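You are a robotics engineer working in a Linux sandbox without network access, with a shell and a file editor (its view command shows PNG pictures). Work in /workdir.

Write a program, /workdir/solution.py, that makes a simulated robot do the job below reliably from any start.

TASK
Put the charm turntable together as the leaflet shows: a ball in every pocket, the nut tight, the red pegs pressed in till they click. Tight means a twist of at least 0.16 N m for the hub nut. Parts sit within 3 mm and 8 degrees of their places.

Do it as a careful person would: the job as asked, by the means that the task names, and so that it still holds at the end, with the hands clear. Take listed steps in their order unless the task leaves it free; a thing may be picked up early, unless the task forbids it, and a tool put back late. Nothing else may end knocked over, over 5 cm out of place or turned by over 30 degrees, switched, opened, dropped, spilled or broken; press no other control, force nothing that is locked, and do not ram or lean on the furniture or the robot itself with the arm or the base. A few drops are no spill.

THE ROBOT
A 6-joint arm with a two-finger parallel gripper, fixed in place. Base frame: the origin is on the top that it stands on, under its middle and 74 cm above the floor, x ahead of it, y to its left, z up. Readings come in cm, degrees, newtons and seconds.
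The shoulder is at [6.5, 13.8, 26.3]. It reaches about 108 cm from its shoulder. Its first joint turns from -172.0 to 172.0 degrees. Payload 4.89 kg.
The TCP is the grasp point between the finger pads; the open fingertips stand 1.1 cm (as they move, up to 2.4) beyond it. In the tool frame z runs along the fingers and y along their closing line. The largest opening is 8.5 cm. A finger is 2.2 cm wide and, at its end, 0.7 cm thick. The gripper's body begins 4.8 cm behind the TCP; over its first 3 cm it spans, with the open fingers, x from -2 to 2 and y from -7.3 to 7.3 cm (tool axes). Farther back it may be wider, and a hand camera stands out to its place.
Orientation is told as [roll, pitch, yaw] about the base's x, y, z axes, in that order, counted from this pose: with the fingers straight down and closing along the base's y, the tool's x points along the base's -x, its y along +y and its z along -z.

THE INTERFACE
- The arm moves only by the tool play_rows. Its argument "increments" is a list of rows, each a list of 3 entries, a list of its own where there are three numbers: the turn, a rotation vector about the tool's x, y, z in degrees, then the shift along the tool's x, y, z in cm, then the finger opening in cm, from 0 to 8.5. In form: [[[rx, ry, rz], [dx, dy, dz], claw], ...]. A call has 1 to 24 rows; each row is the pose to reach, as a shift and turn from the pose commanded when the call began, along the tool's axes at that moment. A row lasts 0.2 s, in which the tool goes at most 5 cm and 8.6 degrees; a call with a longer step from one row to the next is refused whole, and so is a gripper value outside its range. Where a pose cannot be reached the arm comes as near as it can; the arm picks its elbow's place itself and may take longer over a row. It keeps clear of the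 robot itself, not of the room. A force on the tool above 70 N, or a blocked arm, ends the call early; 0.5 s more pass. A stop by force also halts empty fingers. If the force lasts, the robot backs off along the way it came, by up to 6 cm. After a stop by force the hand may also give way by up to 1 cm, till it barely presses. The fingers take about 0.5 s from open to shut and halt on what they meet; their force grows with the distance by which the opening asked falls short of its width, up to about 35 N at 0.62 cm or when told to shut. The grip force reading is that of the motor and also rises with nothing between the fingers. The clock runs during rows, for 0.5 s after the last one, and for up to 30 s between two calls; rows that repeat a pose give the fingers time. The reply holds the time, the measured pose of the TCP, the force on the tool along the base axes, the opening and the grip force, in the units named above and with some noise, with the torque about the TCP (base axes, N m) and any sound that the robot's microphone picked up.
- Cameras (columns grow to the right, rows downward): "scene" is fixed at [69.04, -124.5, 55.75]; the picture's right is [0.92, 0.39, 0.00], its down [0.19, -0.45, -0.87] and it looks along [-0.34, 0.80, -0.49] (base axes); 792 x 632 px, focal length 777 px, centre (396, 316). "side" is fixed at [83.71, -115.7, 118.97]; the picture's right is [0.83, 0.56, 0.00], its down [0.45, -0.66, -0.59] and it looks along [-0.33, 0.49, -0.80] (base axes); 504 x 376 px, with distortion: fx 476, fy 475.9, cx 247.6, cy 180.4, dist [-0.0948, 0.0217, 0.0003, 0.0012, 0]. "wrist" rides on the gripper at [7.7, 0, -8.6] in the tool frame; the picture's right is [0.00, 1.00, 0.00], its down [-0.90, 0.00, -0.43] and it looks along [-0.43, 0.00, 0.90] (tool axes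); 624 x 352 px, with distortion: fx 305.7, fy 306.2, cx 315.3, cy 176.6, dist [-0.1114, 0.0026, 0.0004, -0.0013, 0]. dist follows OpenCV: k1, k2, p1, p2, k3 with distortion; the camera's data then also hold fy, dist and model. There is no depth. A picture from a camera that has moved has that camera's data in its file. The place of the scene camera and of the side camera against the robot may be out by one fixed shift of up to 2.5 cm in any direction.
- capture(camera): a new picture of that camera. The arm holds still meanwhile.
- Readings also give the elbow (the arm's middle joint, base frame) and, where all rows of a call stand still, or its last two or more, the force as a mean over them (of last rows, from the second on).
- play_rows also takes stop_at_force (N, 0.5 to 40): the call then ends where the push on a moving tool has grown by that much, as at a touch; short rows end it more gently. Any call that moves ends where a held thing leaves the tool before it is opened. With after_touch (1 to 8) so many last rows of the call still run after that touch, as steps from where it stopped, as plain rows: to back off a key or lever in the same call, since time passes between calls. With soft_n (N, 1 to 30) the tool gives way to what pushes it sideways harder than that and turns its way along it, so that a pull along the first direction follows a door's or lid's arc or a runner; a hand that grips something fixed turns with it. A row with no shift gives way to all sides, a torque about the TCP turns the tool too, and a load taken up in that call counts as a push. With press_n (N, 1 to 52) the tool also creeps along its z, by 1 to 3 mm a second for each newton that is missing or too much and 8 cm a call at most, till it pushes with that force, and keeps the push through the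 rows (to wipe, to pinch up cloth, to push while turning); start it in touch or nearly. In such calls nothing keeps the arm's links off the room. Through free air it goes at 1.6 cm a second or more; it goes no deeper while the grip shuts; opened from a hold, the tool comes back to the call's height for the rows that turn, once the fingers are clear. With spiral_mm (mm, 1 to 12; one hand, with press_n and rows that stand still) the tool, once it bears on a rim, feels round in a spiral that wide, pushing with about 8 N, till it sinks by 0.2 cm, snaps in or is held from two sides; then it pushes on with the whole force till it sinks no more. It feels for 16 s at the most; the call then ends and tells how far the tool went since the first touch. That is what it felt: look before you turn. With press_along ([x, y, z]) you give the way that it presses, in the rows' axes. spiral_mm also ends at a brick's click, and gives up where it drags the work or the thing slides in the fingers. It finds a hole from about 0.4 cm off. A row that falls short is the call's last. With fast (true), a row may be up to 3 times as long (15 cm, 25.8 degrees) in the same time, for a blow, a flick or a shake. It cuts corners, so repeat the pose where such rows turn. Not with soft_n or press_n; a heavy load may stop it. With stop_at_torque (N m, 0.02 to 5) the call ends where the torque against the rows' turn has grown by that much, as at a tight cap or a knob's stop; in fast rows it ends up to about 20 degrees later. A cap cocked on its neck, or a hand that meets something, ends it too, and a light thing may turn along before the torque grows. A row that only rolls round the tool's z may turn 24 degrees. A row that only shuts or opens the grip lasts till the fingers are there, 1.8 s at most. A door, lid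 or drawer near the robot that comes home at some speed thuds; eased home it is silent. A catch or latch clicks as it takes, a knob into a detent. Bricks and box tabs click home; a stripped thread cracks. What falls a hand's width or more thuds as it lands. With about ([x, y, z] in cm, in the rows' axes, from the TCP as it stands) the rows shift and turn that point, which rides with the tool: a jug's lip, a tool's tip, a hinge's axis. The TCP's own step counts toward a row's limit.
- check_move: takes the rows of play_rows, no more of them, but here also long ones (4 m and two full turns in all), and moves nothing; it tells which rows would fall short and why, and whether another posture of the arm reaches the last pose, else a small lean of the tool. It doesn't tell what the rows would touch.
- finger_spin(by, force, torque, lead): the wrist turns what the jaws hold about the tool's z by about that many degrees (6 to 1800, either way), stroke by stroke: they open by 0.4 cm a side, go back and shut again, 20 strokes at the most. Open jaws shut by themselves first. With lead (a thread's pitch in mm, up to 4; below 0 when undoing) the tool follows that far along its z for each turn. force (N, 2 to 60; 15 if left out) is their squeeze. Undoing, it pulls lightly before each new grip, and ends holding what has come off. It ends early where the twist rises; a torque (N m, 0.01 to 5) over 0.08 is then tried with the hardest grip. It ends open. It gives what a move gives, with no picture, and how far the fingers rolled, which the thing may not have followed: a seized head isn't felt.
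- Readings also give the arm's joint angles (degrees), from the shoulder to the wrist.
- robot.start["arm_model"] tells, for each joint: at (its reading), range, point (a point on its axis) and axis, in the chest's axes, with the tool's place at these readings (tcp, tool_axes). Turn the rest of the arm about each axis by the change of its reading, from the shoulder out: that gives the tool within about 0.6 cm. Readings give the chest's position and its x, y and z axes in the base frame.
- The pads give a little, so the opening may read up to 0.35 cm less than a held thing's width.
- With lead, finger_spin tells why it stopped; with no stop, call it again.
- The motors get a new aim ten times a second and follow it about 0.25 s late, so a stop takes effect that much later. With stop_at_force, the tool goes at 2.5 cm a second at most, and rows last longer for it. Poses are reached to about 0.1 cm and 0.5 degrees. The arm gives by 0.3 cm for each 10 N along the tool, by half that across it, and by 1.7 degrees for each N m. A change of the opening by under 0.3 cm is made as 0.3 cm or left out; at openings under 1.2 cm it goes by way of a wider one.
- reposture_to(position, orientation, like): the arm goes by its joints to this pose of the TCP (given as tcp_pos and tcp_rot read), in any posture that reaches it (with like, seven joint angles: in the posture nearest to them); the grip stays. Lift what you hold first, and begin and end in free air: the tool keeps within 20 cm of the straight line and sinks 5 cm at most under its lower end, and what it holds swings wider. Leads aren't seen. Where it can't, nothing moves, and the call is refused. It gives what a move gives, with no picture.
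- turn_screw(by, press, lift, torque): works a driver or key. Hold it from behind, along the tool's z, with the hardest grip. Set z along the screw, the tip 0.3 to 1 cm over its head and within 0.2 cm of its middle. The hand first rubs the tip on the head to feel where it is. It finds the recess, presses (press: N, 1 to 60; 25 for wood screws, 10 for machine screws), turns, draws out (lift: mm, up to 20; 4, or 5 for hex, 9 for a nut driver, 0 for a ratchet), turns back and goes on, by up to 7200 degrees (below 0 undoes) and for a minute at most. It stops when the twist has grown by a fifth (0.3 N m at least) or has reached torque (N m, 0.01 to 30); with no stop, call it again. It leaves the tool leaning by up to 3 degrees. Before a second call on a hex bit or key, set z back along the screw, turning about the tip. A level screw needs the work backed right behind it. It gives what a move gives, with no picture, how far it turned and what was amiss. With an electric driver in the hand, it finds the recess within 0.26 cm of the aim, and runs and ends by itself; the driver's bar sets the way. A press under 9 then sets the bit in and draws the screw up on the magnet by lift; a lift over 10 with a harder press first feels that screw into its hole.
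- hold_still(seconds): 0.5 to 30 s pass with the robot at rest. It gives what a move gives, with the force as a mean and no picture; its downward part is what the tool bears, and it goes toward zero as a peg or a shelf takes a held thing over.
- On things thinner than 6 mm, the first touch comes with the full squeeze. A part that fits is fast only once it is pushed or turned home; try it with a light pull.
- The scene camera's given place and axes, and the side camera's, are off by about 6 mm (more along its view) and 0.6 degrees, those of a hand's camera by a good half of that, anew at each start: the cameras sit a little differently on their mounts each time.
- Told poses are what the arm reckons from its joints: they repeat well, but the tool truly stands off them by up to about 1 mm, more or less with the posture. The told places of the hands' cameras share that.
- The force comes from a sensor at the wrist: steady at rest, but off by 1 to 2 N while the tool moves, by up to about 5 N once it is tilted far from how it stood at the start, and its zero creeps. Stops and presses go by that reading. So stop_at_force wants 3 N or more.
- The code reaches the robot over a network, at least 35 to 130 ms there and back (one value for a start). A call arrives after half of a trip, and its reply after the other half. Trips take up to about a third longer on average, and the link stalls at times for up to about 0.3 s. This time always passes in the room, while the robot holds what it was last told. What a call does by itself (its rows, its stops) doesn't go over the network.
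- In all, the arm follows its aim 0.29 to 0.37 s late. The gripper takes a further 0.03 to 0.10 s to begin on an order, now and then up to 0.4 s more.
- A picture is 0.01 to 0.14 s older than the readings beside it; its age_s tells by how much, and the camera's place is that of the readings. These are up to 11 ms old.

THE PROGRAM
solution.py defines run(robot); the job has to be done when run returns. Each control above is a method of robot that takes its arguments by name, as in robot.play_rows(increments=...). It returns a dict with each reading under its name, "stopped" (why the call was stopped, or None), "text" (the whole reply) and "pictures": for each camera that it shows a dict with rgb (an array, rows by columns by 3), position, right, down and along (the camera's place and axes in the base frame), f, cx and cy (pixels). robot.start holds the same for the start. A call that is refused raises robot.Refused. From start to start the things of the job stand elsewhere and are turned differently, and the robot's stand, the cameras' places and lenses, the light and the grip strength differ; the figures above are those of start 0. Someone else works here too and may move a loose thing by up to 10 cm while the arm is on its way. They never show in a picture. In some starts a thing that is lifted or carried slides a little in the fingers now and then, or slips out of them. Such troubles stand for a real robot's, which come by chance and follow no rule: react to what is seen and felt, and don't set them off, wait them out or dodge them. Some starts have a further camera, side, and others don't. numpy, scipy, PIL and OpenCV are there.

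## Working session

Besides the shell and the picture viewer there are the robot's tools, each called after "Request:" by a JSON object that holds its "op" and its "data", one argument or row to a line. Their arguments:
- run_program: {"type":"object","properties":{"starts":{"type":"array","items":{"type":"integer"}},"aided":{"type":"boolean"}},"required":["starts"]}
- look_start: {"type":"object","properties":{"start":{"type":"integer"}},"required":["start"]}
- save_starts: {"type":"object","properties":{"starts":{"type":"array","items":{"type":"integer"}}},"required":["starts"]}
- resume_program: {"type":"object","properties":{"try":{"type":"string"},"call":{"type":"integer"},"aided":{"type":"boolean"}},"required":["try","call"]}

Start 0 reads:
time: 0.0
tcp_pos: [76.17, 10.74, 22.01]
tcp_rot: [0.0, 0.0, 0.0]
contact_force: [0.0, 0.0, 0.0]
wrist_torque: [0.0, 0.0, 0.0]
width: 8.5
grip_force: 0.0
joint angles: [-2.2, 33.9, 0.0, 79.2, 113.1, 90.0, -2.2]
elbow: [29.61, -0.19, 61.61]
chest position: [-0.08, 0.01, 26.3]
chest axes: [[1.0, 0.0002, 0.0], [-0.0002, 1.0, 0.0], [0.0, 0.0, 1.0]]
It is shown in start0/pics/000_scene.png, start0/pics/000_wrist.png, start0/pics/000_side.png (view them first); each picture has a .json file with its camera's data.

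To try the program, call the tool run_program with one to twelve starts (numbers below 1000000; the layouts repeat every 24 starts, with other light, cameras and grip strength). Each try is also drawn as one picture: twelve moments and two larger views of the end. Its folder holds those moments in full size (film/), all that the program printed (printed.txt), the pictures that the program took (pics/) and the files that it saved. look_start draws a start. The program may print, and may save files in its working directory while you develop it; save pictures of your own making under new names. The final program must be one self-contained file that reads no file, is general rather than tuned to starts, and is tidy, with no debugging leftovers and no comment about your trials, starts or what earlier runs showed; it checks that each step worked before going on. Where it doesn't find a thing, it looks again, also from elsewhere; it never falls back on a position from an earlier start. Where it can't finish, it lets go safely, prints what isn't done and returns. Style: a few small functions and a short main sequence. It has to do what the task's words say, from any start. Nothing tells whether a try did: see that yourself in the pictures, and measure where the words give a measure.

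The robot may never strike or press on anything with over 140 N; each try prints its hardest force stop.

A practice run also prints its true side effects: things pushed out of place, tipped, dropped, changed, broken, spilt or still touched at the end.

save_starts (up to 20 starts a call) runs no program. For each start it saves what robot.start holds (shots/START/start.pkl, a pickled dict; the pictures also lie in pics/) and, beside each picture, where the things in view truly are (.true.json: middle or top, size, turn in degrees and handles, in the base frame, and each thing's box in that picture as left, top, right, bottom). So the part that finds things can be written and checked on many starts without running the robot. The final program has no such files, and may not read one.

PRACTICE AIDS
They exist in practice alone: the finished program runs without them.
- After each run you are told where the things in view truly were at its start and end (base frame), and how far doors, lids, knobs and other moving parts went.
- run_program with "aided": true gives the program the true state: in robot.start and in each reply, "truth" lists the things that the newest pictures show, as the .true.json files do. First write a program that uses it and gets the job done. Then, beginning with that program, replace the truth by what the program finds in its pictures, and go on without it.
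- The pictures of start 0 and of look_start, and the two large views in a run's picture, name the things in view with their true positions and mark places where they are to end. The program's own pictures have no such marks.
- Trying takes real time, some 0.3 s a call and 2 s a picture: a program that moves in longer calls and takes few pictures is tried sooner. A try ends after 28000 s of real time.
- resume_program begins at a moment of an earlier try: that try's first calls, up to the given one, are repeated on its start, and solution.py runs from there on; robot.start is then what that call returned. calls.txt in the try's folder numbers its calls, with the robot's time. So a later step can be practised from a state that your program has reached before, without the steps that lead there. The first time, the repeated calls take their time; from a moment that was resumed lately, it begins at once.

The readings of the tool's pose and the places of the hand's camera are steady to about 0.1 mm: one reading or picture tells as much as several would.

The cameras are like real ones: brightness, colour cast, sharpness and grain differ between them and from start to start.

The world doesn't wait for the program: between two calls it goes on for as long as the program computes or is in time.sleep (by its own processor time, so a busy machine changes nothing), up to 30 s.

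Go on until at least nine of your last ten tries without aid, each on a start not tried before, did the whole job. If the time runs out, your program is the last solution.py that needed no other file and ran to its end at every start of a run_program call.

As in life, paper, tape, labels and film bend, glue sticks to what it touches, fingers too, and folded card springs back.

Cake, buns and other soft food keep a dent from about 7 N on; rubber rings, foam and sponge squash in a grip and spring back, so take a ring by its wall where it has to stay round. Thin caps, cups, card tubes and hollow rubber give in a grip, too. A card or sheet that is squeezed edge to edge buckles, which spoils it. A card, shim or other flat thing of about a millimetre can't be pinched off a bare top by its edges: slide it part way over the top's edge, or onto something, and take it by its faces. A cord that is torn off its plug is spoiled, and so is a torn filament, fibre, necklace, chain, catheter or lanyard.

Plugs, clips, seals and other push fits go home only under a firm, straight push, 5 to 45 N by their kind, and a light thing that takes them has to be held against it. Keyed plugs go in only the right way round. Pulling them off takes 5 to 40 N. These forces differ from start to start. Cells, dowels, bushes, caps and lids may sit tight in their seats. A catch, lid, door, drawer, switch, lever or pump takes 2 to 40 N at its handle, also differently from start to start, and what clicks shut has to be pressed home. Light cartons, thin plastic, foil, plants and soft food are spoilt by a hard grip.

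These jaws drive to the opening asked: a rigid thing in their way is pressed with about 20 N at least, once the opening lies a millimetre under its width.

```bash
cd /workdir && ls -laR . | head -50 && cat start0/pics/*.json; nproc; free -g; python3 -c "import cv2, scipy, numpy; print(cv2.__version__, scipy.__version__, numpy.__version__)"; python3 --version
```

```text
.:
total 16
drwxr-xr-x  4 agent agent 4096 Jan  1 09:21 .
drwxr-xr-x 22 root  root  4096 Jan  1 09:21 ..
drwxr-xr-x  2 agent agent 4096 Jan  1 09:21 pics
drwxr-xr-x  3 agent agent 4096 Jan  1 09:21 start0

./pics:
total 8
drwxr-xr-x 2 agent agent 4096 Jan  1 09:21 .
drwxr-xr-x 4 agent agent 4096 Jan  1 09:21 ..

./start0:
total 12
drwxr-xr-x 3 agent agent 4096 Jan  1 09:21 .
drwxr-xr-x 4 agent agent 4096 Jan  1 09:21 ..
drwxr-xr-x 2 agent agent 4096 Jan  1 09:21 pics

./start0/pics:
total 1344
drwxr-xr-x 2 agent agent   4096 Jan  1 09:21 .
drwxr-xr-x 3 agent agent   4096 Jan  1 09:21 ..
-rw-r--r-- 1 agent agent    195 Jan  1  1970 000_scene.json
-rw-r--r-- 1 agent agent 806004 Jan  1  1970 000_scene.png
-rw-r--r-- 1 agent agent    273 Jan  1  1970 000_side.json
-rw-r--r-- 1 agent agent 271535 Jan  1  1970 000_side.png
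-rw-r--r-- 1 agent agent    272 Jan  1  1970 000_wrist.json
-rw-r--r-- 1 agent agent 273684 Jan  1  1970 000_wrist.png
{"position": [69.04, -124.5, 55.75], "right": [0.9187, 0.3949, 0.0], "down": [0.1946, -0.4527, -0.8702], "along": [-0.3436, 0.7994, -0.4928], "f": 776.8, "cx": 396.0, "cy": 316.0, "age_s": 0.061}{"position": [83.71, -115.7, 118.97], "right": [0.8265, 0.563, 0.0], "down": [0.4527, -0.6645, -0.5945], "along": [-0.3347, 0.4913, -0.8041], "f": 476.0, "cx": 247.6, "cy": 180.4, "fy": 475.9, "dist": [-0.0948, 0.0217, 0.0003, 0.0012, 0], "model": "radial", "age_s": 0.071}{"position": [68.48, 10.73, 30.63], "right": [-0.0001, 1.0, 0.0017], "down": [0.9024, -0.0006, 0.4308], "along": [0.4308, 0.0015, -0.9024], "f": 305.7, "cx": 315.3, "cy": 176.6, "fy": 306.2, "dist": [-0.1114, 0.0026, 0.0004, -0.0013, 0], "model": "radial", "age_s": 0.036}2
               total        used        free      shared  buff/cache   available
Mem:               3           0           3           0           0           3
Swap:              0           0           0
4.12.0 1.16.1 2.3.5
Python 3.13.15
```

View /workdir/start0/pics/000_scene.png

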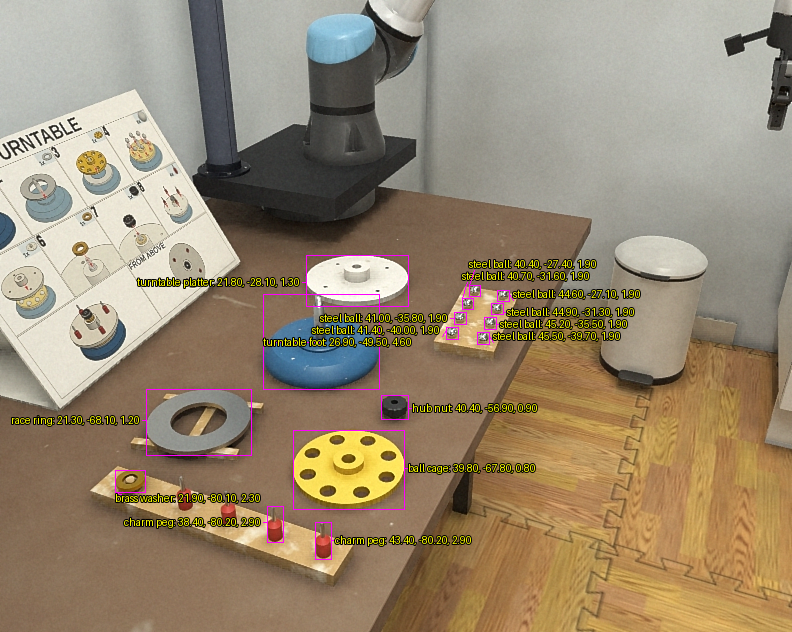

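View /workdir/start0/pics/000_wrist.png

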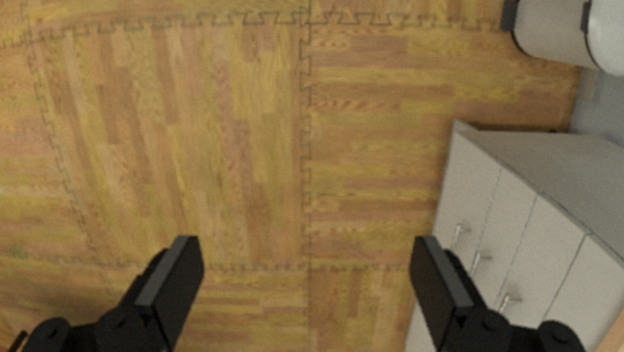

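View /workdir/start0/pics/000_side.png

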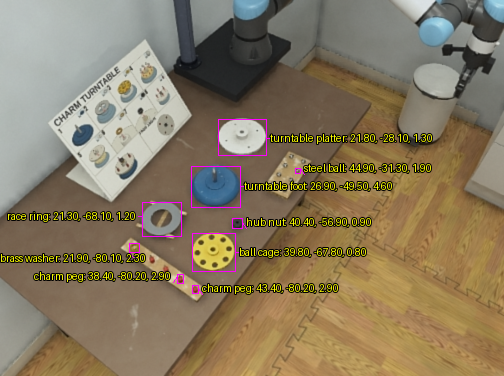

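Request:
{"op": "save_starts", "data": {
  "starts": [0,1,2,3,4,5,6,7,8,9,10,11,12,13,14,15,16,17,18,19]
}}

```text
shots/0: start.pkl, pics/000_scene.true.json, pics/000_wrist.true.json, pics/000_side.true.json
shots/1: start.pkl, pics/000_scene.true.json, pics/000_wrist.true.json, pics/000_side.true.json
shots/2: start.pkl, pics/000_scene.true.json, pics/000_wrist.true.json, pics/000_side.true.json
shots/3: start.pkl, pics/000_scene.true.json, pics/000_wrist.true.json, pics/000_side.true.json
shots/4: start.pkl, pics/000_scene.true.json, pics/000_wrist.true.json, pics/000_side.true.json
shots/5: start.pkl, pics/000_scene.true.json, pics/000_wrist.true.json, pics/000_side.true.json
shots/6: start.pkl, pics/000_scene.true.json, pics/000_wrist.true.json, pics/000_side.true.json
shots/7: start.pkl, pics/000_scene.true.json, pics/000_wrist.true.json, pics/000_side.true.json
shots/8: start.pkl, pics/000_scene.true.json, pics/000_wrist.true.json, pics/000_side.true.json
shots/9: start.pkl, pics/000_scene.true.json, pics/000_wrist.true.json, pics/000_side.true.json
shots/10: start.pkl, pics/000_scene.true.json, pics/000_wrist.true.json, pics/000_side.true.json
shots/11: start.pkl, pics/000_scene.true.json, pics/000_wrist.true.json, pics/000_side.true.json
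shots/12: start.pkl, pics/000_scene.true.json, pics/000_wrist.true.json, pics/000_side.true.json
shots/13: start.pkl, pics/000_scene.true.json, pics/000_wrist.true.json, pics/000_side.true.json
shots/14: start.pkl, pics/000_scene.true.json, pics/000_wrist.true.json, pics/000_side.true.json
shots/15: start.pkl, pics/000_scene.true.json, pics/000_wrist.true.json, pics/000_side.true.json
shots/16: start.pkl, pics/000_scene.true.json, pics/000_wrist.true.json, pics/000_side.true.json
shots/17: start.pkl, pics/000_scene.true.json, pics/000_wrist.true.json, pics/000_side.true.json
shots/18: start.pkl, pics/000_scene.true.json, pics/000_wrist.true.json, pics/000_side.true.json
shots/19: start.pkl, pics/000_scene.true.json, pics/000_wrist.true.json, pics/000_side.true.json
```

```bash
cd /workdir && ls -R shots | head -40; cat shots/0/pics/*scene*.true.json
```

```text
shots:
0
1
10
11
12
13
14
15
16
17
18
19
2
3
4
5
6
7
8
9

shots/0:
pics
start.pkl

shots/0/pics:
000_scene.json
000_scene.png
000_scene.true.json
000_side.json
000_side.png
000_side.true.json
000_wrist.json
000_wrist.png
000_wrist.true.json

shots/1:
pics
start.pkl
{"time_s": 0.0, "things": [{"name": "turntable foot", "centre": [26.9, -49.5, 4.6], "size": [15.0, 15.0, 9.2], "yaw": 98.0, "tilt": 0, "foot_top_z": [0.0, 9.2], "box": [263, 294, 379, 389]}, {"name": "race ring", "centre": [21.3, -68.1, 1.2], "size": [11.4, 11.4, 0.5], "yaw": 104.0, "tilt": 0, "foot_top_z": [0.9, 1.4], "box": [146, 389, 251, 455]}, {"name": "ball cage", "centre": [39.8, -67.8, 0.8], "size": [11.6, 11.6, 1.5], "yaw": 88.0, "tilt": 0, "foot_top_z": [0.0, 1.5], "box": [293, 430, 404, 509]}, {"name": "steel ball", "centre": [45.5, -39.7, 1.9], "size": [1.6, 1.6, 1.6], "yaw": 94.0, "tilt": 0, "foot_top_z": [1.1, 2.7], "box": [477, 332, 489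, 344]}, {"name": "steel ball", "centre": [45.2, -35.5, 1.9], "size": [1.6, 1.6, 1.6], "yaw": 94.0, "tilt": 0, "foot_top_z": [1.1, 2.7], "box": [484, 317, 496, 329]}, {"name": "steel ball", "centre": [44.9, -31.3, 1.9], "size": [1.6, 1.6, 1.6], "yaw": 94.0, "tilt": 0, "foot_top_z": [1.1, 2.7], "box": [491, 303, 503, 314]}, {"name": "steel ball", "centre": [44.6, -27.1, 1.9], "size": [1.6, 1.6, 1.6], "yaw": 94.0, "tilt": 0, "foot_top_z": [1.1, 2.7], "box": [497, 290, 509, 301]}, {"name": "steel ball", "centre": [41.4, -40.0, 1.9], "size": [1.6, 1.6, 1.6], "yaw": 94.0, "tilt": 0, "foot_top_z": [1.1, 2.7], "box": [446, 327, 458, 339]}, {"name": "steel ball", "centre": [41.0, -35.8, 1.9], "size": [1.6, 1.6, 1.6], "yaw": 94.0, "tilt": 0, "foot_top_z": [1.1, 2.7], "box": [454, 312, 466, 324]}, {"name": "steel ball", "centre": [40.7, -31.6, 1.9], "size": [1.6, 1.6, 1.6], "yaw": 94.0, "tilt": 0, "foot_top_z": [1.1, 2.7], "box": [462, 298, 473, 309]}, {"name": "steel ball", "centre": [40.4, -27.4, 1.9], "size": [1.6, 1.6, 1.6], "yaw": 94.0, "tilt": 0, "foot_top_z": [1.1, 2.7], "box": [469, 285, 480, 296]}, {"name": "turntable platter", "centre": [21.8, -28.1, 1.3], "size": [15.6, 15.6, 2.6], "yaw": 104.0, "tilt": 0, "foot_top_z": [0.0, 2.6], "box": [306, 255, 408, 306]}, {"name": "brass washer", "centre": [21.9, -80.1, 2.3], "size": [2.8, 2.8, 0.4], "yaw": 90.0, "tilt": 0, "foot_top_z": [2.1, 2.5], "box": [115, 470, 145, 492]}, {"name": "hub nut", "centre": [40.4, -56.9, 0.9], "size": [3.0, 3.0, 1.7], "yaw": 62.0, "tilt": 0, "foot_top_z": [0.0, 1.7], "box": [381, 395, 408, 419]}, {"name": "charm peg", "centre": [43.4, -80.2, 2.9], "size": [1.4, 1.4, 4.2], "yaw": 90.0, "tilt": 0, "foot_top_z": [0.8, 5.0], "box": [315, 522, 331, 559]}, {"name": "charm peg", "centre": [38.4, -80.2,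 2.9], "size": [1.4, 1.4, 4.2], "yaw": 90.0, "tilt": 0, "foot_top_z": [0.8, 5.0], "box": [267, 506, 283, 542]}]}
```

Request:
{"op": "save_starts", "data": {
  "starts": [20,21,22,23,24,25,26,27,28,29,30,31,32,33,34,35,36,37,38,39]
}}

```text
shots/20: start.pkl, pics/000_scene.true.json, pics/000_wrist.true.json, pics/000_side.true.json
shots/21: start.pkl, pics/000_scene.true.json, pics/000_wrist.true.json, pics/000_side.true.json
shots/22: start.pkl, pics/000_scene.true.json, pics/000_wrist.true.json, pics/000_side.true.json
shots/23: start.pkl, pics/000_scene.true.json, pics/000_wrist.true.json, pics/000_side.true.json
shots/24: start.pkl, pics/000_scene.true.json, pics/000_wrist.true.json, pics/000_side.true.json
shots/25: start.pkl, pics/000_scene.true.json, pics/000_wrist.true.json, pics/000_side.true.json
shots/26: start.pkl, pics/000_scene.true.json, pics/000_wrist.true.json, pics/000_side.true.json
shots/27: start.pkl, pics/000_scene.true.json, pics/000_wrist.true.json, pics/000_side.true.json
shots/28: start.pkl, pics/000_scene.true.json, pics/000_wrist.true.json, pics/000_side.true.json
shots/29: start.pkl, pics/000_scene.true.json, pics/000_wrist.true.json, pics/000_side.true.json
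shots/30: start.pkl, pics/000_scene.true.json, pics/000_wrist.true.json, pics/000_side.true.json
shots/31: start.pkl, pics/000_scene.true.json, pics/000_wrist.true.json, pics/000_side.true.json
shots/32: start.pkl, pics/000_scene.true.json, pics/000_wrist.true.json, pics/000_side.true.json
shots/33: start.pkl, pics/000_scene.true.json, pics/000_wrist.true.json, pics/000_side.true.json
shots/34: start.pkl, pics/000_scene.true.json, pics/000_wrist.true.json, pics/000_side.true.json
shots/35: start.pkl, pics/000_scene.true.json, pics/000_wrist.true.json, pics/000_side.true.json
shots/36: start.pkl, pics/000_scene.true.json, pics/000_wrist.true.json, pics/000_side.true.json
shots/37: start.pkl, pics/000_scene.true.json, pics/000_wrist.true.json, pics/000_side.true.json
shots/38: start.pkl, pics/000_scene.true.json, pics/000_wrist.true.json, pics/000_side.true.json
shots/39: start.pkl, pics/000_scene.true.json, pics/000_wrist.true.json, pics/000_side.true.json
```

```bash
cd /workdir && python3 -c "
import pickle
d=pickle.load(open('shots/0/start.pkl','rb'))
for k,v in d.items():
    if k=='pictures':
        for c,p in v.items(): print(c,{kk:(vv.shape if hasattr(vv,'shape') else vv) for kk,vv in p.items()})
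    else: print(k,v)
"
python3 -c "
from PIL import Image
ims=[Image.open(f'shots/{i}/pics/000_scene.png') for i in range(12)]
print([i.size for i in ims])
W,H=660,520
m=Image.new('RGB',(W*3,H*2))
for k in range(2):
  for i in range(6): m.paste(ims[k*6+i].resize((W,H)),((i%3)*W,(i//3)*H))
  m.save(f'/tmp/m{k}.png')
"
```

```text
stopped None
text time: 0.0
tcp_pos: [76.17, 10.74, 22.01]
tcp_rot: [0.0, 0.0, 0.0]
contact_force: [0.0, 0.0, 0.0]
wrist_torque: [0.0, 0.0, 0.0]
width: 8.5
grip_force: 0.0
joint angles: [-2.2, 33.9, 0.0, 79.2, 113.1, 90.0, -2.2]
elbow: [29.61, -0.19, 61.61]
chest position: [-0.08, 0.01, 26.3]
chest axes: [[1.0, 0.0002, 0.0], [-0.0002, 1.0, 0.0], [0.0, 0.0, 1.0]]
time 0.0
tcp_pos [76.17, 10.74, 22.01]
tcp_rot [0.0, 0.0, 0.0]
contact_force [0.0, 0.0, 0.0]
wrist_torque [0.0, 0.0, 0.0]
width 8.5
grip_force 0.0
joint angles [-2.2, 33.9, 0.0, 79.2, 113.1, 90.0, -2.2]
elbow [29.61, -0.19, 61.61]
chest position [-0.08, 0.01, 26.3]
chest axes [[1.0, 0.0002, 0.0], [-0.0002, 1.0, 0.0], [0.0, 0.0, 1.0]]
scene {'position': (3,), 'right': (3,), 'down': (3,), 'along': (3,), 'f': 776.8, 'cx': 396.0, 'cy': 316.0, 'age_s': 0.061, 'rgb': (632, 792, 3)}
wrist {'position': (3,), 'right': (3,), 'down': (3,), 'along': (3,), 'f': 305.7, 'cx': 315.3, 'cy': 176.6, 'fy': 306.2, 'dist': (5,), 'model': 'radial', 'age_s': 0.036, 'rgb': (352, 624, 3)}
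side {'position': (3,), 'right': (3,), 'down': (3,), 'along': (3,), 'f': 476.0, 'cx': 247.6, 'cy': 180.4, 'fy': 475.9, 'dist': (5,), 'model': 'radial', 'age_s': 0.071, 'rgb': (376, 504, 3)}
arm_model {'at': [-2.19, 33.9, 0.0, 79.16, 113.07, 90.0, -2.18], 'range': [[-170.0, 170.0], [-95.0, 112.0], [0.0, 0.0], [2.0, 164.0], [-66.0, 273.0], [-170.0, 170.0], [-175.0, 175.0]], 'point': [[6.0, 0.0, 0.0], [6.53, 13.79, 0.0], [6.53, 13.79, 0.0], [29.72, -0.21, 35.28], [65.76, -1.58, 19.92], [66.24, 11.11, 19.92], [76.24, 10.73, 9.92]], 'axis': [[0.0, 0.0, 1.0], [0.0382, 0.9993, 0.0], [0.0, 0.0, 0.0], [0.0382, 0.9993, 0.0], [-0.0382, -0.9993, 0.0], [-0.9993, 0.0382, -0.0001], [0.0001, -0.0001, -1.0]], 'slides': [False, False, False, False, False, False, False], 'tcp': [76.24, 10.73, -4.28], 'tool_axes': [[-1.0, 0.0, -0.0001], [0.0, 1.0, -0.0001], [0.0001, -0.0001, -1.0]]}
[(792, 632), (792, 632), (792, 632), (792, 632), (792, 632), (792, 632), (792, 632), (792, 632), (792, 632), (792, 632), (792, 632), (792, 632)]
```

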